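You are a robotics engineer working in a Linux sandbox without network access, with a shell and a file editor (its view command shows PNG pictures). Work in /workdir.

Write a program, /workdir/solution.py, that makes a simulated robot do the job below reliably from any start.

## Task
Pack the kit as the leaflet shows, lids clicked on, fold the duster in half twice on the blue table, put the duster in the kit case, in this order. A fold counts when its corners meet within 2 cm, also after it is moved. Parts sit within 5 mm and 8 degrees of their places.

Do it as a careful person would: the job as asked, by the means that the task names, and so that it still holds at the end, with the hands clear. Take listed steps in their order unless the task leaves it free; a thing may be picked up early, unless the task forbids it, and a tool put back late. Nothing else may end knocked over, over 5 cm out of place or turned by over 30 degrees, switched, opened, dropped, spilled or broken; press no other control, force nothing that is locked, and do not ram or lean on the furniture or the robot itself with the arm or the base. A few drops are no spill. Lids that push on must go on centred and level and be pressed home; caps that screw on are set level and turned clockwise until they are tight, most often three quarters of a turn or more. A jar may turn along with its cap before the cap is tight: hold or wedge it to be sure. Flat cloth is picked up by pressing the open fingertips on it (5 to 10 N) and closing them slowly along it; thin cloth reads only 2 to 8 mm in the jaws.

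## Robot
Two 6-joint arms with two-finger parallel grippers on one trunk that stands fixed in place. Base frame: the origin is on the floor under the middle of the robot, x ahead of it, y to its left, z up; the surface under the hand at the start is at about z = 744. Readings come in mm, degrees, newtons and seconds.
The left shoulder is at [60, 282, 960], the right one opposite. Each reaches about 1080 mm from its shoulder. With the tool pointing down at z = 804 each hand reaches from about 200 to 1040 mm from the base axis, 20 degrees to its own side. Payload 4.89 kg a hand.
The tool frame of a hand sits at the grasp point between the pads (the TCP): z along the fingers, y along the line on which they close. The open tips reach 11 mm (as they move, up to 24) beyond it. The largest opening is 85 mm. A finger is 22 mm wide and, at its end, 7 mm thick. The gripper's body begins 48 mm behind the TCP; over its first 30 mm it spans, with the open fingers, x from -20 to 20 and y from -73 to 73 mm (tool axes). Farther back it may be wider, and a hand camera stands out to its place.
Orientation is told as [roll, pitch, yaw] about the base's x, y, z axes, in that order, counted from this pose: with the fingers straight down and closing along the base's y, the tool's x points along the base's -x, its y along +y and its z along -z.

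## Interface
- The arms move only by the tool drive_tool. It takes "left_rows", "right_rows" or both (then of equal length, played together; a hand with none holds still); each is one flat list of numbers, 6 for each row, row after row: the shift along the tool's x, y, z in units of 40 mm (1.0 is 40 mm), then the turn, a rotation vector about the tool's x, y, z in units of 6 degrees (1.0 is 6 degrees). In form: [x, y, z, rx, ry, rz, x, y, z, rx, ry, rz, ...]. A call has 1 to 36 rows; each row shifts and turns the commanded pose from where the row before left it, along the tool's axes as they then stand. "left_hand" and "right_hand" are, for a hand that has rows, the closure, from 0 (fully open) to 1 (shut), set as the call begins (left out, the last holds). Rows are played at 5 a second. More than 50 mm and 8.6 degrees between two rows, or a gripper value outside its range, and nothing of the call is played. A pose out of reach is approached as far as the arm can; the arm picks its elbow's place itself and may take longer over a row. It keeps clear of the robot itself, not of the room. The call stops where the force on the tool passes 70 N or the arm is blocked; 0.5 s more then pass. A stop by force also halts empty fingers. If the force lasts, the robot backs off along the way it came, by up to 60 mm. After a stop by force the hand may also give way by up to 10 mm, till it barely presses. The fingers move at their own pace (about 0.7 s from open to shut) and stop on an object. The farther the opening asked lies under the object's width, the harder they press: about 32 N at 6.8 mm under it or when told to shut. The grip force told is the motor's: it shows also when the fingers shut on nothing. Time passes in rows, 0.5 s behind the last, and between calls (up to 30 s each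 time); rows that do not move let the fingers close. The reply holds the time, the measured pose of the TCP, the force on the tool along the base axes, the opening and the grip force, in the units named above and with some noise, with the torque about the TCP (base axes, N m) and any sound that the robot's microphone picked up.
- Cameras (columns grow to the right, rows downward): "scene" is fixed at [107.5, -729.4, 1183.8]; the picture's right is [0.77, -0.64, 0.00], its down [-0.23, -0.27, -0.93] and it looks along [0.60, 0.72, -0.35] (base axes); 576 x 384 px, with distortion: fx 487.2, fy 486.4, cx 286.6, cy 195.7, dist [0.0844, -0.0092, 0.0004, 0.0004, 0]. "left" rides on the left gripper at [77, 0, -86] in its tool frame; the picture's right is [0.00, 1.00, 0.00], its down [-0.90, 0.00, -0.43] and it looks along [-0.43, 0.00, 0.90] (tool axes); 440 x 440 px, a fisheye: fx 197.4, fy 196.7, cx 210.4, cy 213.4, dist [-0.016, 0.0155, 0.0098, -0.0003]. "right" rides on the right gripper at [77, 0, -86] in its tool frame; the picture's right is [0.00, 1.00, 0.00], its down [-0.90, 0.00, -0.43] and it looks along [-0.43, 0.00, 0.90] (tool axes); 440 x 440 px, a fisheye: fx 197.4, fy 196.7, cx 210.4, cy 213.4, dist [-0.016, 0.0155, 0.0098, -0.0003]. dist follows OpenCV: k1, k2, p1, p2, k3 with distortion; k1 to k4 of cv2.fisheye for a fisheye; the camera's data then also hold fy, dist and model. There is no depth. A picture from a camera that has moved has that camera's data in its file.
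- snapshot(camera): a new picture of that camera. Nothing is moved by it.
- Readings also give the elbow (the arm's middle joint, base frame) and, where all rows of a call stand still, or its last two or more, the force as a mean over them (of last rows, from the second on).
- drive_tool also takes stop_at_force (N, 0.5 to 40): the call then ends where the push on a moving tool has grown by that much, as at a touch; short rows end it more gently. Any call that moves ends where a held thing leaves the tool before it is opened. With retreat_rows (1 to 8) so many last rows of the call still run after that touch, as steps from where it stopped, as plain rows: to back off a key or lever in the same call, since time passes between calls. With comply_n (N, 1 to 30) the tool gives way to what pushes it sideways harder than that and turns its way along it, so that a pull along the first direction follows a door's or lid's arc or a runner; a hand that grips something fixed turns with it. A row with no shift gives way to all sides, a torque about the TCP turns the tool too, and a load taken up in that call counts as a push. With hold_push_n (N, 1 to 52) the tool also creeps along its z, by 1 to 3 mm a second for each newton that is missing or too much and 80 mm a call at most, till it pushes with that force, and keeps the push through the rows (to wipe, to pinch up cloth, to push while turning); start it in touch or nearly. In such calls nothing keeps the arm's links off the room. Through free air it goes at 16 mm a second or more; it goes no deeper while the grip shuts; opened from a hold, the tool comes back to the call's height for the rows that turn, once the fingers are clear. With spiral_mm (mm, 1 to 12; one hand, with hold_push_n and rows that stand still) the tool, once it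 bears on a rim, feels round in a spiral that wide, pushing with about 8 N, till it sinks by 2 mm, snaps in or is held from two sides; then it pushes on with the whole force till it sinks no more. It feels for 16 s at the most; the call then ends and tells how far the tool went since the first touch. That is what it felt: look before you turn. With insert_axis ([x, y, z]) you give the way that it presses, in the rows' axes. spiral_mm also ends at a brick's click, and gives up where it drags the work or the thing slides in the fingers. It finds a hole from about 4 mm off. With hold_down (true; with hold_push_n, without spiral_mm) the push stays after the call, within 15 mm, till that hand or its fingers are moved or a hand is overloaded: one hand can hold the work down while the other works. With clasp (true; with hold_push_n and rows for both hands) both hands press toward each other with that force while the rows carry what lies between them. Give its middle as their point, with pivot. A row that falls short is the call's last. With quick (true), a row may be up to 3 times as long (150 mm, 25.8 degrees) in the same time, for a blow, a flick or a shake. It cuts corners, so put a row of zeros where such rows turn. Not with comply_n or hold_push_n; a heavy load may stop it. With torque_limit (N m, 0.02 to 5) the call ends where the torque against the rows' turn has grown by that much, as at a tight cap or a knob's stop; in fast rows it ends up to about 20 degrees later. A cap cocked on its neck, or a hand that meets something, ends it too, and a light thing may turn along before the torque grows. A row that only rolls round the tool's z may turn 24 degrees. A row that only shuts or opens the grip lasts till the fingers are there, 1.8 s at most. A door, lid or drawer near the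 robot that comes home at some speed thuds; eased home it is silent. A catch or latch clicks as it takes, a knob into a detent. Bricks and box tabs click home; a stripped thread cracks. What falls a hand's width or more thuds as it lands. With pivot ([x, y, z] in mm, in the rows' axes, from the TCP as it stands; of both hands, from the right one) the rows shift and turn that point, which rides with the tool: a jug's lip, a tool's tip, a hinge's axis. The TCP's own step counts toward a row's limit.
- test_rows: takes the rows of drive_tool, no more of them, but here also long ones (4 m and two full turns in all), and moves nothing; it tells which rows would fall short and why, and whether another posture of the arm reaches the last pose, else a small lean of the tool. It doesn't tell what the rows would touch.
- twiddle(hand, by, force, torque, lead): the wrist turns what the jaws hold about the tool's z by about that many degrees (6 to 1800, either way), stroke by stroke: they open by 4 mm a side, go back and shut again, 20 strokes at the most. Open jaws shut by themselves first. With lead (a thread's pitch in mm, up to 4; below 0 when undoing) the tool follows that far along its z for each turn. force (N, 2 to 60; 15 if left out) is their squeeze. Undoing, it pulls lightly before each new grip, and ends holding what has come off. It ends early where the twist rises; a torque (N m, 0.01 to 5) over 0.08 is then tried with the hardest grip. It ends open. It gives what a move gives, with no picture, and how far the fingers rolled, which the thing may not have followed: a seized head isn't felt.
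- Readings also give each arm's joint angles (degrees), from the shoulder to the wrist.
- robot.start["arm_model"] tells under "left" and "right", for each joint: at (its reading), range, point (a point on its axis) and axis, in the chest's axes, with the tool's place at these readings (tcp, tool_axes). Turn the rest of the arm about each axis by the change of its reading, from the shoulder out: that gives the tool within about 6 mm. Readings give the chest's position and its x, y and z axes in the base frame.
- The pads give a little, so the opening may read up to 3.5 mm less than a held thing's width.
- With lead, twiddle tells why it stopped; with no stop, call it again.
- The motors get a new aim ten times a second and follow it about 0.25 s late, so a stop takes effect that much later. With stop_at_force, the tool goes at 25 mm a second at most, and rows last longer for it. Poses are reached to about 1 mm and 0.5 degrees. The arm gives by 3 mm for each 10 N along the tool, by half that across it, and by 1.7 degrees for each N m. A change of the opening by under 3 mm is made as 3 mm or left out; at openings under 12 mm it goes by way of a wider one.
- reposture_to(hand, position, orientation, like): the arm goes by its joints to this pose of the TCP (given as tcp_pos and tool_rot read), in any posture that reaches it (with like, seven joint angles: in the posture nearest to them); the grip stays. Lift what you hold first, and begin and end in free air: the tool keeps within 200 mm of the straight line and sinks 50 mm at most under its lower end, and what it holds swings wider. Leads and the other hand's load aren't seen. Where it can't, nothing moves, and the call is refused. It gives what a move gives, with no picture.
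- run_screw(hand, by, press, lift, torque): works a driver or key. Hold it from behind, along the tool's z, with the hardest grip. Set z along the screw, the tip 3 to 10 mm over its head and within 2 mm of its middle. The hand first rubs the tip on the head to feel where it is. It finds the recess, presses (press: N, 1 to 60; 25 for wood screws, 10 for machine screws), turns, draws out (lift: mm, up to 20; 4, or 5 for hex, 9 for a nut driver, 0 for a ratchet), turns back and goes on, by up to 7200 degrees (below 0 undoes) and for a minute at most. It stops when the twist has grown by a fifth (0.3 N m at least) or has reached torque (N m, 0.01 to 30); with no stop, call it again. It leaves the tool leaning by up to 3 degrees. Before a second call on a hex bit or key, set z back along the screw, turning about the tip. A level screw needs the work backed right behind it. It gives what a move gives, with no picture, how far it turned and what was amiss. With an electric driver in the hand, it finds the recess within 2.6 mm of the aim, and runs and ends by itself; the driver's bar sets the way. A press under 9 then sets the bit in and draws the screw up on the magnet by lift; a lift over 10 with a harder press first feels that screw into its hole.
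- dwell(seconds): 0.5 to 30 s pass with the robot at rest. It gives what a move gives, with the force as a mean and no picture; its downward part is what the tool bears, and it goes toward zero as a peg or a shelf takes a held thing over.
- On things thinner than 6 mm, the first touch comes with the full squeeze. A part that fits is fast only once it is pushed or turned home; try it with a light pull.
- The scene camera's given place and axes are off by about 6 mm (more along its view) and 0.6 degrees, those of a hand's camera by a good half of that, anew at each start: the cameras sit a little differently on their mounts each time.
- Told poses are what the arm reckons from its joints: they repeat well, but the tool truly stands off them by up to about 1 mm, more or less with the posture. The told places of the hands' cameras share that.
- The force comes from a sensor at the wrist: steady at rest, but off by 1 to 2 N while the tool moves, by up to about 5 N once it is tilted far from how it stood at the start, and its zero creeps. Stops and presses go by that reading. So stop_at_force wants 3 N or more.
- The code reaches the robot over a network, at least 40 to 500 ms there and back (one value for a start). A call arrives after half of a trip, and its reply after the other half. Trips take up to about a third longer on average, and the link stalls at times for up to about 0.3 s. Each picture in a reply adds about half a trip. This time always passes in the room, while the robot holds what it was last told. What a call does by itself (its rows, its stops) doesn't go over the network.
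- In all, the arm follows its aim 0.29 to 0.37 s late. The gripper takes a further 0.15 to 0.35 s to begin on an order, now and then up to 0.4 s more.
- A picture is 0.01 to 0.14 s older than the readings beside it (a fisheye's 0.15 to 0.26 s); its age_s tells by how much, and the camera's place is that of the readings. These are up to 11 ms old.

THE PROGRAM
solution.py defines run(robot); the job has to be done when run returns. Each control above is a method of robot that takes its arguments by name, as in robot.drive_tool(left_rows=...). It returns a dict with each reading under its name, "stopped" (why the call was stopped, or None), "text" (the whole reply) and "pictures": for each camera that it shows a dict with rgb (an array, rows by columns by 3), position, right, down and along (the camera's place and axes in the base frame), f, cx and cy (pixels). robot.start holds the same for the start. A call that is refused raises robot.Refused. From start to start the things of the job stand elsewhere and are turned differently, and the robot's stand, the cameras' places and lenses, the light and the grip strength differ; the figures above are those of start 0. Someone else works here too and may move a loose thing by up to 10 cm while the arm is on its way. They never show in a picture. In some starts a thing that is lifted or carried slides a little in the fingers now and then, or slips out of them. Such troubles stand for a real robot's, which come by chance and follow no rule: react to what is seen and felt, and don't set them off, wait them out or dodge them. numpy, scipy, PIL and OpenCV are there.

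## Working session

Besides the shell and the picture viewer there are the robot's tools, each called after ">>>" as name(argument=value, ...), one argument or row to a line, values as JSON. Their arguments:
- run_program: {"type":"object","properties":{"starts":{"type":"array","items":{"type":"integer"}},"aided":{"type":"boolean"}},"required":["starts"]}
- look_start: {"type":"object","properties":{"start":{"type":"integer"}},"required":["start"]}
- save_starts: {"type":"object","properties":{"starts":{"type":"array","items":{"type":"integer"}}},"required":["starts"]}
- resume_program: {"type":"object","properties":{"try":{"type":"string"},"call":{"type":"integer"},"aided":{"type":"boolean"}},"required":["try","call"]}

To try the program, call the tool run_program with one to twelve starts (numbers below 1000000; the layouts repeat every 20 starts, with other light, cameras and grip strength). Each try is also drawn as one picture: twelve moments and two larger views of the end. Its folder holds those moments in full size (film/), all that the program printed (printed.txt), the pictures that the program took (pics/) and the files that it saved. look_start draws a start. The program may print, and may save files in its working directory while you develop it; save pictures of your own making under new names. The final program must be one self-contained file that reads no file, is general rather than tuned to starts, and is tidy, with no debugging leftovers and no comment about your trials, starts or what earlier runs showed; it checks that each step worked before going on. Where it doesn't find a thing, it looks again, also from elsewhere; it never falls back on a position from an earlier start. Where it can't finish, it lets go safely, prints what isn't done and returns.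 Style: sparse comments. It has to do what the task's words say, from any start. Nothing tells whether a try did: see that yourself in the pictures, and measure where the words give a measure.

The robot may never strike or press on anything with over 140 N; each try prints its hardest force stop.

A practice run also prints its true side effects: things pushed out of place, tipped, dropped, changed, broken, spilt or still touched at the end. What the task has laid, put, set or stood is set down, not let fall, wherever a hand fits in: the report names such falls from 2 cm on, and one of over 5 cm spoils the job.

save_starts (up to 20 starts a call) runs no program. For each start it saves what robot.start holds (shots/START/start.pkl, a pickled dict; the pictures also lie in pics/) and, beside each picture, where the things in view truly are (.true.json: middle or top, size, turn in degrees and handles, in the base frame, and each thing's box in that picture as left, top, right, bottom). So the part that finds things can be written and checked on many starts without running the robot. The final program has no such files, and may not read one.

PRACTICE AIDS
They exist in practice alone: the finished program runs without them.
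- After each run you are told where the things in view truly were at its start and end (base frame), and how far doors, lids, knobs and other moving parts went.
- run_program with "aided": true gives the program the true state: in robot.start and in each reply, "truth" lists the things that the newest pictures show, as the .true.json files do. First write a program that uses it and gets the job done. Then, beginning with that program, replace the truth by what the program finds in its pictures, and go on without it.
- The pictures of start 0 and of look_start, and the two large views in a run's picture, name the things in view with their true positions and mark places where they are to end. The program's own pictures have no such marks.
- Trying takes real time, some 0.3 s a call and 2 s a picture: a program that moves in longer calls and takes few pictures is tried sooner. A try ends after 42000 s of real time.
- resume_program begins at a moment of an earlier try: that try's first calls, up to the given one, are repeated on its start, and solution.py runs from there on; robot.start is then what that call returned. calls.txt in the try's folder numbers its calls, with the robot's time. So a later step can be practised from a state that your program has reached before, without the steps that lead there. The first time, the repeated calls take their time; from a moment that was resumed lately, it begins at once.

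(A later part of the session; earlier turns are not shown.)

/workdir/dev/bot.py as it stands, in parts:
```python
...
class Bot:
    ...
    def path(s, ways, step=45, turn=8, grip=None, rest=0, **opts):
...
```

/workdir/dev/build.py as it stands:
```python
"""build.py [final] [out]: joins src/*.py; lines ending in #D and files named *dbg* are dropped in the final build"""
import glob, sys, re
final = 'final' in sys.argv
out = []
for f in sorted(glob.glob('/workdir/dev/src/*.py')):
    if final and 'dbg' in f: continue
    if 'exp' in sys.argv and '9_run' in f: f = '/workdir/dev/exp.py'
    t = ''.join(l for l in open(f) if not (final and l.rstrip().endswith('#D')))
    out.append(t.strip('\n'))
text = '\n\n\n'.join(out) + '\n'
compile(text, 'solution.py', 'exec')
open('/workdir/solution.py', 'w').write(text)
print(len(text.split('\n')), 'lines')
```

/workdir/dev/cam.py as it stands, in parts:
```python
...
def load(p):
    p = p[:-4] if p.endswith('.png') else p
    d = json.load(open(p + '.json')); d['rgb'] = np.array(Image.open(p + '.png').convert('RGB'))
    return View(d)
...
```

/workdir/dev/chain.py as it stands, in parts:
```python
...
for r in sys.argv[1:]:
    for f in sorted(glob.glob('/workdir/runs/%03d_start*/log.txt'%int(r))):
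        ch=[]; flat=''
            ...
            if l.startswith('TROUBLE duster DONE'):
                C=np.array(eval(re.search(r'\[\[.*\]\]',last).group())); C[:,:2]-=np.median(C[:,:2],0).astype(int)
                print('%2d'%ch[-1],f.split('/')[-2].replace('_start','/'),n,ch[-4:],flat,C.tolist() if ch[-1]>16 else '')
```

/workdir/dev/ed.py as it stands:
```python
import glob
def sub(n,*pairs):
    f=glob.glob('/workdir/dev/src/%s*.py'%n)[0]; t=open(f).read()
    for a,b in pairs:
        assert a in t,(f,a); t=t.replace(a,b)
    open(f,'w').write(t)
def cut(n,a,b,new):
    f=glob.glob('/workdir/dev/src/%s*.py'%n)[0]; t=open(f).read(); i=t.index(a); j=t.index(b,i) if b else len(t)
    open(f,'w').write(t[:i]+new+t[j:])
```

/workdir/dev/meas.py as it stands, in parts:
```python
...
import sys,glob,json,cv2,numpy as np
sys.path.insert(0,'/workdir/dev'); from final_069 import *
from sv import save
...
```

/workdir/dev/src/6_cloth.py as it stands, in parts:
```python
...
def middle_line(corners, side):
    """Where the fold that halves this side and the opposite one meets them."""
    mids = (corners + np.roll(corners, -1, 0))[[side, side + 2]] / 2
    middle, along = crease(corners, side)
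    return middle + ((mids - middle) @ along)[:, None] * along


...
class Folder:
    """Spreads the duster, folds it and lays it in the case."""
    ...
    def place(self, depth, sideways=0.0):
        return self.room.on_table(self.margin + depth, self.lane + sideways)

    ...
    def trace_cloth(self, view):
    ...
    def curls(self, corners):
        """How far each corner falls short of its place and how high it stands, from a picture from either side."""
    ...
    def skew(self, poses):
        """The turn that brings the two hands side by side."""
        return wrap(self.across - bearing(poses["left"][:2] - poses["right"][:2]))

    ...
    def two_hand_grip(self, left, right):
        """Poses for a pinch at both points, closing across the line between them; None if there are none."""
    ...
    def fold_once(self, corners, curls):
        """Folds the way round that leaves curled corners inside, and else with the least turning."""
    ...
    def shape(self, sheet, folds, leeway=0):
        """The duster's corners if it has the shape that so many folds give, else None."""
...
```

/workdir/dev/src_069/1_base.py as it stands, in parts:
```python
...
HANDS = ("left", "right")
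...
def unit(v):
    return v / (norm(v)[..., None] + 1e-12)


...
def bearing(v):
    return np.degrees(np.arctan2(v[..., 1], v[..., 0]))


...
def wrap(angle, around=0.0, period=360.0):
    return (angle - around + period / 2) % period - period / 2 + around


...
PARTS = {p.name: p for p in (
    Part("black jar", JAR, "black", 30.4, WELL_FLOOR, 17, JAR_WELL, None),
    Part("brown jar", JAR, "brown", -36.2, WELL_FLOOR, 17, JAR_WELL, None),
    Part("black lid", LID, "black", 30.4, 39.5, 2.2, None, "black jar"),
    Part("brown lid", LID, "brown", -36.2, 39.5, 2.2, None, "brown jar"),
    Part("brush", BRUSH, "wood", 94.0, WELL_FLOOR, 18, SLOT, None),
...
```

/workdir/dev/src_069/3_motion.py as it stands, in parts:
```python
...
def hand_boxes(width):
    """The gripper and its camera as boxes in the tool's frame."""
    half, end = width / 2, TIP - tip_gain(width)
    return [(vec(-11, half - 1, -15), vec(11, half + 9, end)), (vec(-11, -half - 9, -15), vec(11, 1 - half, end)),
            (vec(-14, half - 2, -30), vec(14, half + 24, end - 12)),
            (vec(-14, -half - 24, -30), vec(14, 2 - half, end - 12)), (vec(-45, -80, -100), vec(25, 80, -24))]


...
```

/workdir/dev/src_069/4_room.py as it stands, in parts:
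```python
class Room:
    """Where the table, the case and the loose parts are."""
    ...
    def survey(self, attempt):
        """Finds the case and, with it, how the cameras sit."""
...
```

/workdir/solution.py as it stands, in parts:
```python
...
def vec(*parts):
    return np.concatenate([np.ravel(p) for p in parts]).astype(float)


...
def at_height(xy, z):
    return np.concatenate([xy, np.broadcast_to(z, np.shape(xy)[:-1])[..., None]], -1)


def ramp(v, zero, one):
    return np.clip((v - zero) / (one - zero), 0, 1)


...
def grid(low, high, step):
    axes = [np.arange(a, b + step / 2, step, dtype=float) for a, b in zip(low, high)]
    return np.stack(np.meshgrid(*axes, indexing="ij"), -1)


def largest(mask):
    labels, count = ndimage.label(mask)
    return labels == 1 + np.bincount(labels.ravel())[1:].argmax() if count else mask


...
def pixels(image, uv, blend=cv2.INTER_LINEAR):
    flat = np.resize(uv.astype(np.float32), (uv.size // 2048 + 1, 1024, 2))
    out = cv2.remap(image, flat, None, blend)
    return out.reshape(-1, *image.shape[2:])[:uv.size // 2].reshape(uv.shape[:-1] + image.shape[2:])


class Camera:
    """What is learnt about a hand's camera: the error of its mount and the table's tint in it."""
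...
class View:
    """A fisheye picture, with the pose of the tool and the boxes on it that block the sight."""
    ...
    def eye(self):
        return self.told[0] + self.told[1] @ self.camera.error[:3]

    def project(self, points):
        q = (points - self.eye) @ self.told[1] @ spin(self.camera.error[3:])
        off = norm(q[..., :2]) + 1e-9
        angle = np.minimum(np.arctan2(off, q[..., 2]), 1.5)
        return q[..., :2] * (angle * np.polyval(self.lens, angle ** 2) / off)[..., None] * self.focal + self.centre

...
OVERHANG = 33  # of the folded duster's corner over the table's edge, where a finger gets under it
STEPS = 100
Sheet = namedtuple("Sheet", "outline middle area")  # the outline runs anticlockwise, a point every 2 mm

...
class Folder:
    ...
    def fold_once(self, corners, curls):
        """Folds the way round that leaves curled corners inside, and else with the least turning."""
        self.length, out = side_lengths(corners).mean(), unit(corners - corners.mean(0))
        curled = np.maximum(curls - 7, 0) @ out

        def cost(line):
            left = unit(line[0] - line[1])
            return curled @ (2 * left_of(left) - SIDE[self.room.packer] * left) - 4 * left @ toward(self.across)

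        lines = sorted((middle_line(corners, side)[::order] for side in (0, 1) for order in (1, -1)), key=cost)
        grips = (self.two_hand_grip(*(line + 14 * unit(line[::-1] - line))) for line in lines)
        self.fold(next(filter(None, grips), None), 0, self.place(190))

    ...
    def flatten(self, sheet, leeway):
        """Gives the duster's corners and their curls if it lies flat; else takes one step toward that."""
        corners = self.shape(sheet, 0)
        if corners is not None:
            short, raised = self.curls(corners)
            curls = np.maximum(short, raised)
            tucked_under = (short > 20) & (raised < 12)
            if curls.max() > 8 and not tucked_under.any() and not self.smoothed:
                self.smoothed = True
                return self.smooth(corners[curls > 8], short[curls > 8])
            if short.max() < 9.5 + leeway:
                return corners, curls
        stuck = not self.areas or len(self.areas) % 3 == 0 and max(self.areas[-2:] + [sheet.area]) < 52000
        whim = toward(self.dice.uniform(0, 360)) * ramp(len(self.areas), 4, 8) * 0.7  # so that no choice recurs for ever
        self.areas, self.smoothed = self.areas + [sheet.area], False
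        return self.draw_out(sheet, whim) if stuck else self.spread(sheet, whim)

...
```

View /tmp/m.png

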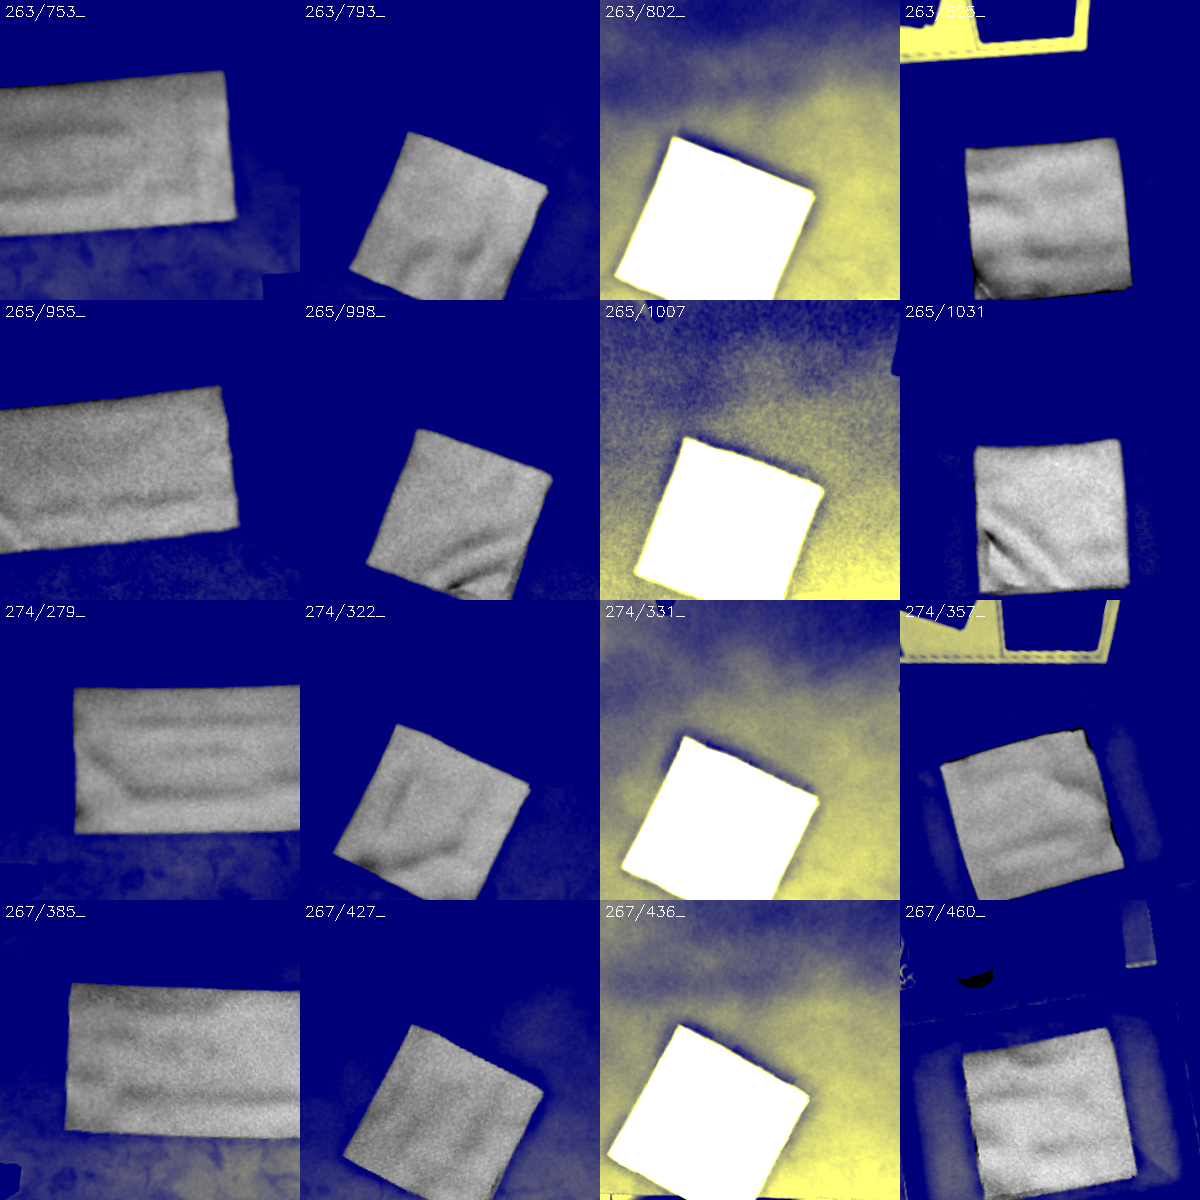

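```bash
cd /workdir && cmp solution.py dev/final_073.py && cat > dev/relief.py <<'E'
"""relief.py RUN K:z .. : contrast-stretched top views of the last stages of a final-build run"""
import glob,cv2,numpy as np,json,sys
sys.path.insert(0,'/workdir/dev'); from final_073 import *
rows=[]
for a in sys.argv[2:]:
    k,z=map(int,a.split(':'))
    fs=sorted(glob.glob('/workdir/runs/%03d_start%d/pics/*.png'%(int(sys.argv[1]),k)),key=lambda f:int(f.split('/')[-1].split('_')[0])); ims=[]
    for f,h in ((fs[-9],180),(fs[-6],170),(fs[-4],115),(fs[-1],115)):
        j=json.load(open(f[:-4]+'.json')); j['rgb']=cv2.imread(f)[...,::-1]
        v=View(j,Camera(),None,[]); a=vec(j['along'])-0.15*vec(j['down']); c=(v.eye+a*(z-v.eye[2])/a[2])[:2]
        for half in (260,h):
            G=at_height(grid(c-half,c+half,half/160)[::-1,::-1],z+4); im=pixels(v.rgb,v.project(G)); g=im[...,:2].mean(-1); M=largest(im[...,2]<0.55*g); c=G[M][:,:2].mean(0)
        o=np.clip(150+(g/np.median(g[M])-1)*600,0,255)
        im=np.where(M[...,None],o[...,None],(120,60,40)).astype(np.uint8).copy(); cv2.putText(im,'%d/%s'%(k,f.split('/')[-1][:4]),(4,16),0,.5,(255,255,255),1); ims.append(im[:320,:320])
    rows.append(np.hstack(ims))
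cv2.imwrite('/tmp/m.png',np.vstack(rows))
E
python3 dev/relief.py 74 263:741 265:733 274:736 267:730
```

```text
(no output)
```

View /tmp/m.png

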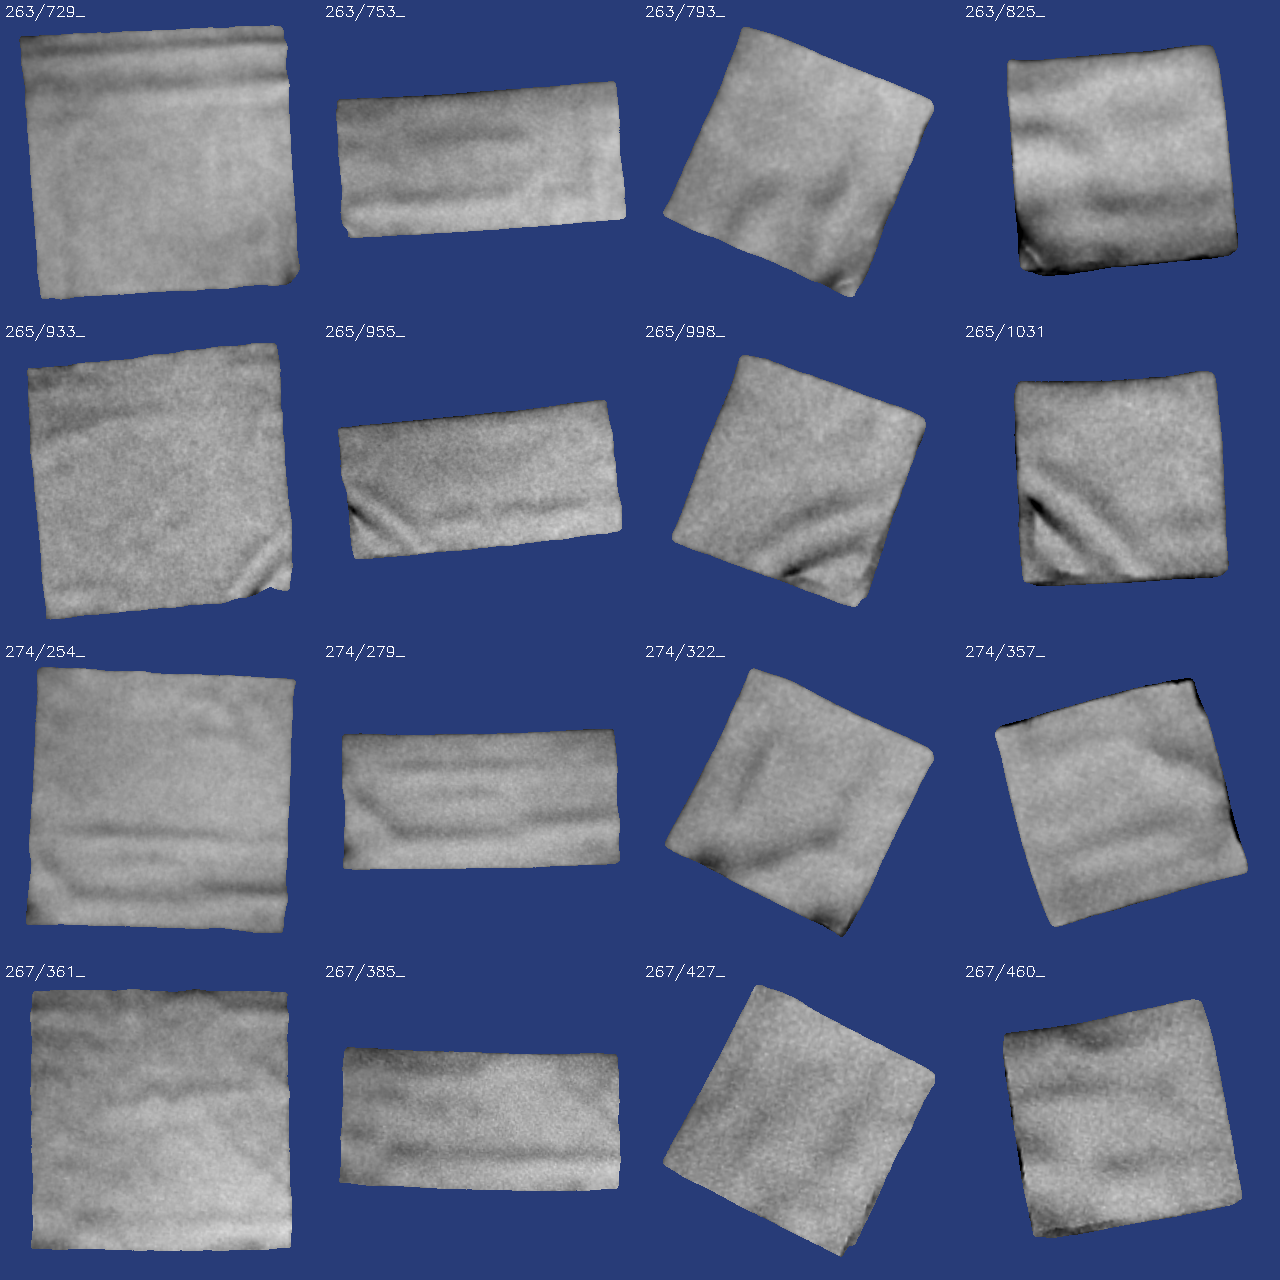

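```bash
cd /workdir && cat > dev/recurl.py <<'E'
"""recurl.py RUN K.. : curls at the last flat stage of final-build runs; caches rooms"""
import glob,cv2,json,sys,pickle,os,numpy as np
sys.path.insert(0,'/workdir/dev'); from final_073 import *
np.set_printoptions(precision=1,suppress=True,linewidth=200)
def load(f,cams):
    j=json.load(open(f[:-4]+'.json')); j['rgb']=cv2.imread(f)[...,::-1].copy()
    a=np.arcsin(0.4295); C=np.array([[0,1,0],[-np.cos(a),0,-np.sin(a)],[-np.sin(a),0,np.cos(a)]]); R=np.array([j['right'],j['down'],j['along']]).T@C
    return View(j,cams['left' if 'left' in f else 'right'],(vec(j['position'])-R@vec(77,0,-86),R),hand_boxes(85))
class Fake(Rig):
    def __init__(s,files): s.cameras={h:Camera() for h in HANDS}; s.files=files
    def travel(s,*a,**k): pass
    def move(s,*a,**k): pass
    def pose(s,h): return np.zeros(6)
    def view(s,hand,picture=None):
        f=s.files.pop(0); assert hand in f,f; return load(f,s.cameras)
def setup(run,k):
    d='/workdir/runs/%03d_start%d'%(run,k)
    fs=[f for f in sorted(glob.glob(d+'/pics/*.png'),key=lambda f:(int(f.split('/')[-1].split('_')[0]),f)) if 'scene' not in f]
    c='/tmp/room_%d_%d.pkl'%(run,k); rig=Fake(list(fs))
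    if os.path.exists(c):
        room=Room.__new__(Room); st,rig.cameras=pickle.load(open(c,'rb')); room.__dict__.update(st); room.rig=rig
    else:
        room=Room(rig,[rig.view(h) for h in HANDS]); room.survey(0); room.packed=list(PARTS)
        pickle.dump(({a:b for a,b in room.__dict__.items() if a!='rig'},rig.cameras),open(c,'wb'))
    return Folder(room),fs
if __name__=='__main__':
  for k in map(int,sys.argv[2:]):
    f,fs=setup(int(sys.argv[1]),k); i=max(n for n,p in enumerate(fs) if 'left' in p); f.middle=f.place(190)
    sheet,_=f.trace_cloth(load(fs[i-1],f.rig.cameras)); f.middle=sheet.middle; corners=f.shape(sheet,0)
    if corners is None: print(k,'?'); continue
    f.rig.files=fs[i:i+2]; short,raised=f.curls(corners); o=np.argsort(wrap(bearing(corners-f.middle)-bearing(f.room.inward),180))
    got=[]; f.fold=lambda poses,*a: got.append(f.skew(poses)); f.fold_once(corners,np.maximum(short,raised))
    ok=[int(f.skew(g)) for g in (f.two_hand_grip(*(l+14*unit(l[::-1]-l))) for l in (middle_line(corners,s)[::r] for s in (0,1) for r in (1,-1))) if g]
    print(k,'FL NL NR FR short',short[o],'raised',raised[o],'top-gap',cdist(corners,sheet.outline).min(1)[o],'turn %.0f'%got[0],'feasible',ok,flush=True)
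E
(python3 dev/recurl.py 74 261 262 263 264 265 266 267 268 269 274 279 280 > /tmp/a.txt 2>&1 &) ; python3 dev/recurl.py 73 249 250 251 252 253 254 255 256 257 258 259 260 > /tmp/b.txt 2>&1; sleep 20; cat /tmp/a.txt /tmp/b.txt
```

```text
261 FL NL NR FR short [3.8 3.3 3.7 2.7] raised [0.2 0.2 7.2 0.5] top-gap [4.2 3.5 3.1 2.9] turn -0 feasible [0, 89, -90]
262 FL NL NR FR short [2.  3.8 1.3 1.6] raised [-0.4  0.2  2.7 -0.5] top-gap [3.7 5.2 1.5 2.3] turn 0 feasible [0, 90, -89]
263 FL NL NR FR short [3.5 3.1 8.7 2.9] raised [13.6  2.3  8.  -1.5] top-gap [2.1 2.9 8.4 4.7] turn -90 feasible [0, 90, -89]
264 FL NL NR FR short [2.  3.4 3.4 1.5] raised [ 3.  -1.   5.4  6.5] top-gap [2.4 4.5 2.4 1.8] turn 2 feasible [1, 91]
265 FL NL NR FR short [2.9 4.4 7.9 3.9] raised [ 5.1 10.9 -1.4 -0.8] top-gap [2.7 2.5 9.1 5.2] turn -89 feasible [1, 91, -88]
266 FL NL NR FR short [1.8 3.6 5.5 4.1] raised [-0.4  1.4  0.4 -0.8] top-gap [2.8 3.7 6.5 4.4] turn 1 feasible [1, 91, -88]
267 FL NL NR FR short [3.7 1.4 3.5 2. ] raised [ 0.4  9.7 -1.2  3.6] top-gap [3.8 1.3 4.3 1.7] turn -92 feasible [-1, 88, -91]
268 FL NL NR FR short [3.  5.7 4.  2.5] raised [0.4 2.1 1.5 0.4] top-gap [3.5 6.4 3.9 2.8] turn 0 feasible [0, 90, -89]
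269 FL NL NR FR short [4.5 2.4 3.4 9.4] raised [-0.6  6.3  0.5  2.9] top-gap [ 6.3  2.2  3.9 11.1] turn -5 feasible [-4, 85, -94]
274 FL NL NR FR short [2.5 3.4 1.8 3.1] raised [ 3.8 19.8  0.9 14.3] top-gap [2.7 0.8 2.8 1.2] turn -87 feasible [2, 92, -87]
279 FL NL NR FR short [4.2 6.4 3.4 2.7] raised [ 2.4 12.7  3.4  4.4] top-gap [4.  5.3 3.1 2.8] turn -89 feasible [0, 90, -89]
280 FL NL NR FR short [1.9 4.  4.7 3.5] raised [1.1 1.3 0.6 0. ] top-gap [2.3 4.1 5.2 3.7] turn -0 feasible [0, 89, -90]
249 FL NL NR FR short [10.   2.7  3.   7.3] raised [ 4.8  2.  -2.   6.4] top-gap [11.9  3.   4.6  8.2] turn -1 feasible [0, 89, -90]
250 FL NL NR FR short [5.1 3.1 3.5 1.8] raised [ 1.7 -1.4 -1.6  2.8] top-gap [5.7 4.8 4.3 2.5] turn 0 feasible [0, 90, -89]
251 FL NL NR FR short [3.3 3.4 6.4 6.9] raised [ 1.  -2.3 -1.7  6.5] top-gap [3.7 5.5 7.5 7.6] turn -1 feasible [0, 89, -90]
252 FL NL NR FR short [2.1 3.2 2.4 3.5] raised [ 1.7 -0.  -1.  -1.8] top-gap [2.4 3.6 4.7 4.4] turn -0 feasible [0, 89]
253 FL NL NR FR short [4.5 4.9 5.1 2.9] raised [-0.5  1.9  5.   3.3] top-gap [5.8 4.5 4.8 2.7] turn -2 feasible [-1, 88, -91]
254 FL NL NR FR short [6.1 2.6 4.9 7.3] raised [ 2.9  1.6 -1.4 20.5] top-gap [5.6 3.5 5.3 5. ] turn 1 feasible [1, 91, -88]
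255 FL NL NR FR short [3.4 4.1 3.2 3.1] raised [-0.6  0.3  3.4  1.7] top-gap [4.9 4.  2.7 3.2] turn -0 feasible [0, 89, -90]
256 FL NL NR FR short [5.1 1.7 5.3 1.5] raised [-3.8 -1.2 -2.2  0.8] top-gap [7.3 2.9 8.5 2.5] turn 0 feasible [0, 90, -89]
257 FL NL NR FR short [3.8 4.5 2.2 2.7] raised [-1.2  1.9  2.  -0.3] top-gap [4.7 5.2 3.  4.5] turn 0 feasible [0, 90]
258 FL NL NR FR short [3.2 4.3 4.6 3.3] raised [ 9.9  2.7 -1.2 -0.5] top-gap [3.5 3.8 5.5 4.3] turn 2 feasible [1, 91]
259 FL NL NR FR short [ 4.   4.8  3.1 -0.2] raised [ 9.7  2.1  2.7 -1.6] top-gap [4.3 4.6 3.9 0.8] turn 1 feasible [1, 91, -88]
260 FL NL NR FR short [9.9 4.  4.  4.1] raised [17.4 -4.3  1.  -1.9] top-gap [12.2  5.3  4.6  5.3] turn -90 feasible [0, 89, -90]
```

```bash
cd /workdir; ls runs/074_start274/pics/*.png | tail -16 | xargs -n1 basename | tr '\n' ' '; echo; awk '{printf "%s:%.1f%s ", $1, $2-p, ($3=="snapshot"?"S":""); p=$2}' runs/074_start274/calls.txt | tr ' ' '\n' | sed -n 205,262p | tr '\n' ' '; echo; cat > /tmp/q.py <<'E'
import sys; sys.path.insert(0,'/workdir/dev')
from recurl import *
f,fs=setup(74,274); ims=[]
for i in [n for n,p in enumerate(fs) if 'left' in p][-2:]:
    f.middle=f.place(190); sheet,_=f.trace_cloth(load(fs[i-1],f.rig.cameras)); f.middle=sheet.middle; corners=f.shape(sheet,0)
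    f.rig.files=fs[i:i+2]; print(fs[i][-12:],corners.round().tolist(),f.curls(corners))
    for p in fs[i-1:i+2]:
        v=load(p,f.rig.cameras); G=at_height(grid(f.middle-200,f.middle+200,1)[::-1,::-1],f.room.z+2); ims.append(np.clip(pixels(v.rgb,v.project(G)),0,255).astype(np.uint8)[...,::-1])
cv2.imwrite('/tmp/m.png',np.vstack([np.hstack(ims[:3]),np.hstack(ims[3:])]))
E
python3 /tmp/q.py
```

```text
169_right.png 174_right.png 187_right.png 208_right.png 238_right.png 240_left.png 241_right.png 254_right.png 256_left.png 257_right.png 279_right.png 320_right.png 322_right.png 331_right.png 355_right.png 357_right.png 
205:3.5 206:0.2 207:0.3 208:2.4 209:2.3 210:2.2 211:4.6 212:1.5 213:3.7 214:3.2 215:2.2 216:4.6 217:1.5 218:3.0 219:0.1 220:2.8 221:0.1 222:0.4 223:4.0 224:3.2 225:2.1 226:2.2 227:1.6 228:1.5 229:1.5 230:1.6 231:5.9 232:1.5 233:2.4 234:1.3 235:2.4 236:4.9 237:7.2 238:1.9 239:1.4 240:1.3 241:3.4 242:0.1 243:5.8 244:1.4 245:1.5 246:2.2 247:1.6 248:1.5 249:1.6 250:1.5 251:1.5 252:6.6 253:1.9 254:0.9 255:1.2 256:1.5 257:2.3 258:1.5 259:1.6 260:1.3 261:2.7 262:1.4 
240_left.png [[463.0, -115.0], [755.0, -120.0], [770.0, 174.0], [475.0, 177.0]] (array([3. , 7. , 4.8, 6.3]), array([ 0.4, 15. ,  6. , 14.7]))
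256_left.png [[459.0, -106.0], [750.0, -116.0], [764.0, 180.0], [467.0, 191.0]] (array([1.8, 3.1, 2.5, 3.4]), array([ 0.9, 14.3,  3.8, 19.8]))
```

View /tmp/m.png

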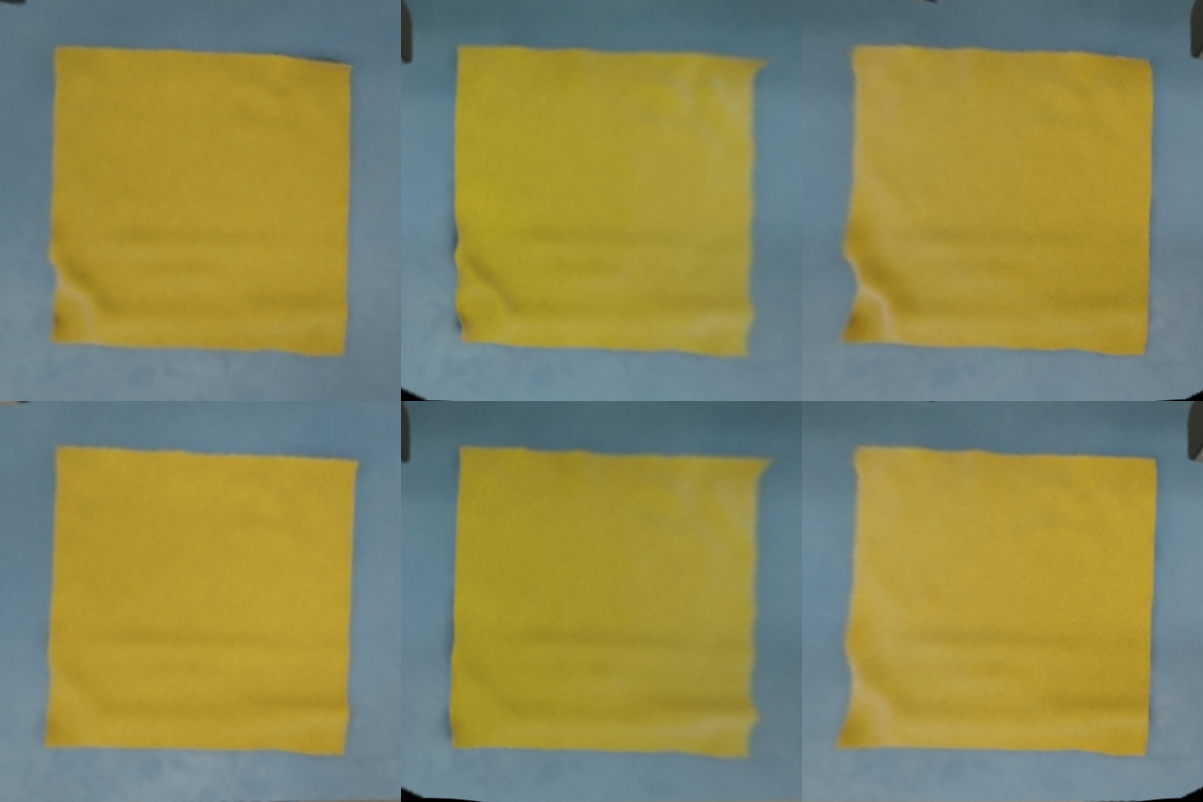

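```bash
cd /workdir && cat > dev/persist.py <<'E'
"""persist.py RUN.. : FLAT measurements in sequence, with the ops between them"""
import sys,glob,re,numpy as np
for r in sys.argv[1:]:
    for f in sorted(glob.glob('/workdir/runs/%03d_start*/log.txt'%int(r))):
        out=[]; big=0
        for l in open(f):
            if l.startswith('PLAN') and out: out.append({'spread':'s','draw':'d','fold':'F','stow':'W'}[l.split()[1]])
            if l.startswith('SHEET'): C=np.array(eval(re.search(r'\[\[.*\]\]',l).group()))
            if l.startswith('FLAT'):
                a=[np.array(x.split(),float) for x in re.findall(r'\[([^\]]*)\]',l)]
                c=C[:,:2]-C[:,:2].mean(0); rank=np.argsort(np.argsort(np.arctan2(c[:,1],c[:,0]))); face='+' if (rank[1]-rank[0])%4==1 else '-'
                out.append(' %s(%s) '%(face,' '.join('%d:r%d/s%d'%(i,a[0][j],a[1][j]) for i,j in enumerate(rank) if max(a[0][j],a[1][j])>7))); big+=':' in out[-1]
        if big: print(f.split('/')[-2].replace('_start','/'),''.join(out))
E
python3 dev/persist.py 57 62 63 65 67 68
```

```text
057/87  +(1:r8/s4)  +(1:r8/s4) FFFdssdsss +(1:r22/s13)  +(1:r22/s13) s +(1:r24/s15)  +(1:r23/s15) s +(1:r17/s14)  +(1:r22/s11) FFF
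057/88  +(1:r22/s3)  +(1:r19/s2) FFFFFdss +(1:r27/s5 3:r17/s29)  +(1:r22/s3 3:r21/s19) s +(1:r8/s2) FFF
057/89  +(1:r8/s2 2:r9/s3)  +(2:r8/s2) FFW
057/90  +(1:r17/s3 3:r12/s24)  +(1:r17/s2 3:r18/s33) s +(1:r9/s0)  +(1:r8/s0) FFFFFWdsssss +(3:r18/s8) s +(3:r20/s14) 
057/94  +(1:r11/s2 3:r29/s8)  +(1:r12/s1 3:r19/s3) FFFFdssdssss +(3:r27/s17)  +(3:r28/s11) FFFFds
057/96  +() FFFFFdsss +() FFFdss +(3:r6/s34)  +(3:r9/s37) s +() F
062/104  +(3:r-3/s8)  +() FFWddssss +(1:r10/s4)  +() FF
062/107  +(1:r16/s21) s +() FFWddsdsss +() FFds
062/109  +(1:r0/s11)  +() FFdssdssss +(1:r20/s6 3:r11/s21) ssss +(1:r15/s4 3:r6/s17) 
062/110  +() FFWdsss +() FFds +(3:r7/s23) s +(3:r8/s9)  +() F
062/113  +(1:r10/s4)  +(1:r12/s3) FFWdss +(2:r11/s1)  +() FFdssd
062/114  +(3:r13/s6)  +(3:r13/s4) FFdss +(1:r14/s6)  +(1:r12/s4) FFW
062/115  +() FFWdssdssss -(1:r11/s3 3:r10/s7)  -(1:r10/s3 3:r7/s10) F
063/117  +(1:r11/s4)  +(1:r9/s3) FFdssdssds +(1:r9/s20 2:r15/s2) s +(1:r17/s20)  +(1:r19/s20) s +() FFW
063/118  +(0:r17/s7 1:r10/s2)  +(0:r12/s3) FFdssdsss +(1:r10/s1)  +(1:r10/s1) FFdssdsss +(3:r11/s9) 
063/119  +() FFdssdss +(1:r15/s11)  +(1:r13/s10 3:r8/s0) FFdsss +(1:r11/s3)  +(1:r11/s4) FFW
063/120  +(0:r11/s5)  +(0:r8/s5) FFdsssss +() FFdssdssdss
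063/123  +() FFdssdsss +(3:r8/s9)  +(3:r7/s9) FFdssss +(3:r8/s12)  +() FF
063/125  +(0:r0/s9 1:r13/s4)  +(1:r11/s4) FFdss +(3:r10/s16) s +(3:r21/s13)  +(3:r13/s19) s +(3:r4/s8) FFW
063/133  +(1:r12/s12)  +(1:r16/s6) FFdss -(0:r1/s9 1:r4/s11 3:r11/s2)  -(1:r9/s11 3:r12/s3) FFdssdssss -(1:r14/s20)  -(1:r9/s22) ss
063/141  +() FFdss +(1:r-4/s10)  +(1:r-3/s9) FFdsss +() FFW
065/122  +() FFWdss +() FFdssss +(1:r11/s7)  +() F
065/124  +(0:r8/s5 3:r4/s8)  +(3:r9/s11) s +() FFWdsss +(3:r12/s23) s +(3:r8/s12)  +(3:r4/s17) s +(3:r11/s10)  +(3:r5/s15) s +(3:r6/s15)  +(3:r3/s15) s
065/126  +() FFWdssss +(2:r9/s4)  +() FFW
065/128  +(2:r8/s5) FFWdsssdss -(3:r13/s2)  -(3:r12/s2) FFW
065/130  +() FFWdssdssss +(3:r5/s11)  +(3:r3/s12) s +(3:r9/s12)  +(3:r10/s11) s
065/131  +(1:r5/s8)  +() FFdss +(2:r8/s2)  +() FFW
065/134  +(3:r30/s21)  +(3:r23/s11) s +(3:r28/s11)  +(3:r32/s17) s +(1:r10/s1 3:r22/s13)  +(1:r9/s2 3:r16/s11) s +(3:r21/s10)  +(3:r21/s11) s +(3:r16/s10)  +(3:r14/s10) ss +(3:r9/s7)  +(3:r8/s8) FFW
065/143  +() FFWdssss +(0:r10/s3)  +(0:r12/s3) FFW
065/161  +() FFWdssdssdsss +(1:r14/s22)  +(1:r32/s17) s
067/213  +() FFWdsss +(3:r12/s14)  +(3:r9/s13) s +(3:r5/s13)  +(3:r2/s12) ss
067/214  +(3:r9/s9)  +(3:r10/s5) FFdss +(3:r27/s23)  +(3:r23/s19) s +(3:r24/s18)  +(3:r18/s12) s +(3:r18/s12)  +(3:r16/s12) ss +(3:r18/s13) 
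067/216  +(3:r2/s8) FFdssdssdss +(0:r9/s1)  +(0:r9/s2) F
067/217  +(1:r10/s19)  +() Fdssdss
067/218  +(1:r12/s15 3:r-3/s12)  +(1:r10/s13) s +(1:r4/s10)  +(1:r2/s10) FFdss +(1:r10/s13 3:r0/s9) s +() FF
067/219  -(2:r8/s4)  -(2:r8/s3) FFW
067/221  +() FFWdssdss +(3:r0/s20)  +(3:r2/s21) s +(2:r11/s3) 
067/222  +() FFWdss +(1:r8/s12)  +(1:r9/s5) FFdss
067/223  +(1:r12/s3)  +(1:r11/s2) FFWdssssssss
067/224  +() FFWdsss +(3:r10/s8)  +(3:r9/s8) FFW
068/225  +(0:r0/s8)  +() FFdssdsss
068/227  +(0:r9/s2)  +() FFdsss +() FFd
068/228  +(0:r10/s4 3:r4/s8)  +(0:r10/s4 3:r4/s8) FFdssdsss +(3:r9/s9)  +(3:r13/s11) s
068/229  +(3:r5/s8) FFdsssss +(1:r15/s10)  +(1:r15/s5) FFd
068/230  +(3:r2/s9)  +(3:r6/s12) s +(3:r7/s12)  +(3:r10/s13) s +(3:r2/s9)  +(3:r6/s12) s +(3:r7/s11)  +(3:r11/s13) s +(3:r2/s9) 
068/232  +() FFdsssss -(3:r16/s2)  -(3:r10/s2) FF
```

```bash
cd /workdir; cat > /tmp/q.py <<'E'
import sys; sys.path.insert(0,'/workdir/dev')
from recurl import *
rng=np.random.default_rng(0)
for k in (274,263,265,269,267,280):
    f,fs=setup(74,k); i=max(n for n,p in enumerate(fs) if 'left' in p); out=[]; T=[]
    V=[load(p,f.rig.cameras) for p in fs[i-1:i+2]]; f.rig.view=lambda h: V[1+(h=='right')]
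    for t in range(8):
        f.middle=f.place(190)+rng.normal(0,5,2); sheet,_=f.trace_cloth(V[0]); f.middle=sheet.middle+rng.uniform(-.7,.7,2); corners=f.shape(sheet,0)
        s,r=f.curls(corners); o=np.argsort(wrap(bearing(corners-f.middle)-bearing(f.room.inward),180)); out.append(vec(s[o],r[o]))
        f.fold=lambda poses,*a: T.append(int(f.skew(poses))); f.fold_once(corners,np.maximum(s,r))
    print(k,np.mean(out,0),'ptp',np.ptp(out,axis=0),T)
E
python3 /tmp/q.py; python3 dev/recurl.py 69 237 239 240 241 242 243 244 245 246 247 248 2>&1 | cut -c1-110
```

```text
274 [ 2.5  2.9  1.8  3.3  6.7 11.7  0.3 15.3] ptp [0.4 1.1 0.9 0.4 1.6 2.2 1.8 1.6] [2, 2, 2, 2, 2, 2, 2, 2]
263 [ 3.5  2.8  8.8  2.8 13.8  1.7  8.7 -1.3] ptp [0.4 0.7 0.6 0.8 1.  1.8 2.1 2.1] [-89, -89, -89, -89, -89, -89, -89, -89]
265 [ 2.5  4.2  8.2  4.2  4.8 10.6 -1.1 -0.6] ptp [0.7 0.8 0.9 0.9 2.3 1.9 3.1 1.7] [91, -88, -88, -88, -88, -88, 91, 91]
269 [5.1 2.5 3.2 9.1 0.6 6.1 0.1 3.7] ptp [0.9 0.9 0.7 0.6 1.8 3.1 2.  1. ] [-4, -4, -4, -4, -4, -4, -4, -4]
267 [ 3.9  1.4  3.9  2.   1.   9.3 -0.7  3.7] ptp [0.5 1.2 1.1 1.  1.1 3.  2.3 1.5] [-91, -91, -91, -91, -91, -1, -91, -91]
280 [ 2.1  3.7  4.5  3.4  1.8  1.1 -0.4  0.6] ptp [1.1 0.5 0.6 0.7 1.6 1.  1.3 1.3] [0, 0, 0, 0, 0, 0, 0, 0]
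237 ?
239 FL NL NR FR short [2.5 3.7 3.5 2. ] raised [-0.4  7.4  3.3  1. ] top-gap [4.  3.5 4.3 3.1] turn -0 feasibl
240 FL NL NR FR short [3.8 3.2 3.2 4.1] raised [-0.5  8.2  1.4  4.5] top-gap [4.5 2.  3.8 3.7] turn -0 feasibl
241 FL NL NR FR short [2.4 4.1 3.2 2.4] raised [-1.8  0.4  1.3  0.1] top-gap [3.8 4.6 3.7 3. ] turn -0 feasibl
242 FL NL NR FR short [4.2 5.7 4.  3.3] raised [ 1.3  4.7  2.2 -2. ] top-gap [4.8 4.7 4.4 4. ] turn 0 feasible
243 FL NL NR FR short [4.3 3.5 2.  2.4] raised [ 3.6 -1.6 -3.1  2. ] top-gap [5.4 4.6 3.7 2.6] turn 1 feasible
244 FL NL NR FR short [2.3 3.4 3.3 4.1] raised [ 5.9 -0.2  1.7  1.8] top-gap [1.4 5.3 4.5 4.3] turn 0 feasible
245 FL NL NR FR short [2.2 1.5 2.5 4.4] raised [ 9.5 -1.  -1.1  1.1] top-gap [0.9 2.1 3.8 4.8] turn -0 feasibl
246 FL NL NR FR short [3.2 2.1 3.8 3.9] raised [-3.5  0.3  0.3 -0.9] top-gap [4.9 3.3 4.9 4.2] turn 0 feasible
247 FL NL NR FR short [3.2 2.1 4.9 5.4] raised [ 4.7 -0.   0.2  9.3] top-gap [2.7 2.6 5.8 3.2] turn 0 feasible
248 FL NL NR FR short [6.3 3.8 0.7 1.8] raised [ 2.2 -1.8  1.2 -0.2] top-gap [5.5 4.9 1.9 3.5] turn 1 feasible
```

```bash
cd /workdir && python3 - <<'E'
import sys; sys.path.insert(0,'dev')
from ed import *
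sub('6',
("""            if short.max() < 9.5 + leeway:
""","""            outer_curl = np.minimum(curls[:2], curls[2:]).max()  # of two opposite corners, one ends up outside
            if short.max() < 9.5 + leeway and outer_curl < CURL + 10 * ramp(len(self.areas), 10, 25):
"""),
("np.maximum(curls - 7, 0) @ out","np.maximum(curls - CURL, 0) @ out"),
("STEPS = 100\n","CURL = 6  # up to this, a corner counts as flat\nSTEPS = 100\n"))
E
python3 dev/build.py final && python3 dev/lint.py; cp solution.py dev/final_075.py; diff dev/final_073.py solution.py
```

```text
1721 lines
unused run
unused global run
attrs never read set()
long lines []
1036a1037
> CURL = 6  # up to this, a corner counts as flat
1482c1483
<         curled = np.maximum(curls - 7, 0) @ out
---
>         curled = np.maximum(curls - CURL, 0) @ out
1641c1642,1643
<             if short.max() < 9.5 + leeway:
---
>             outer_curl = np.minimum(curls[:2], curls[2:]).max()  # of two opposite corners, one ends up outside
>             if short.max() < 9.5 + leeway and outer_curl < CURL + 10 * ramp(len(self.areas), 10, 25):
```

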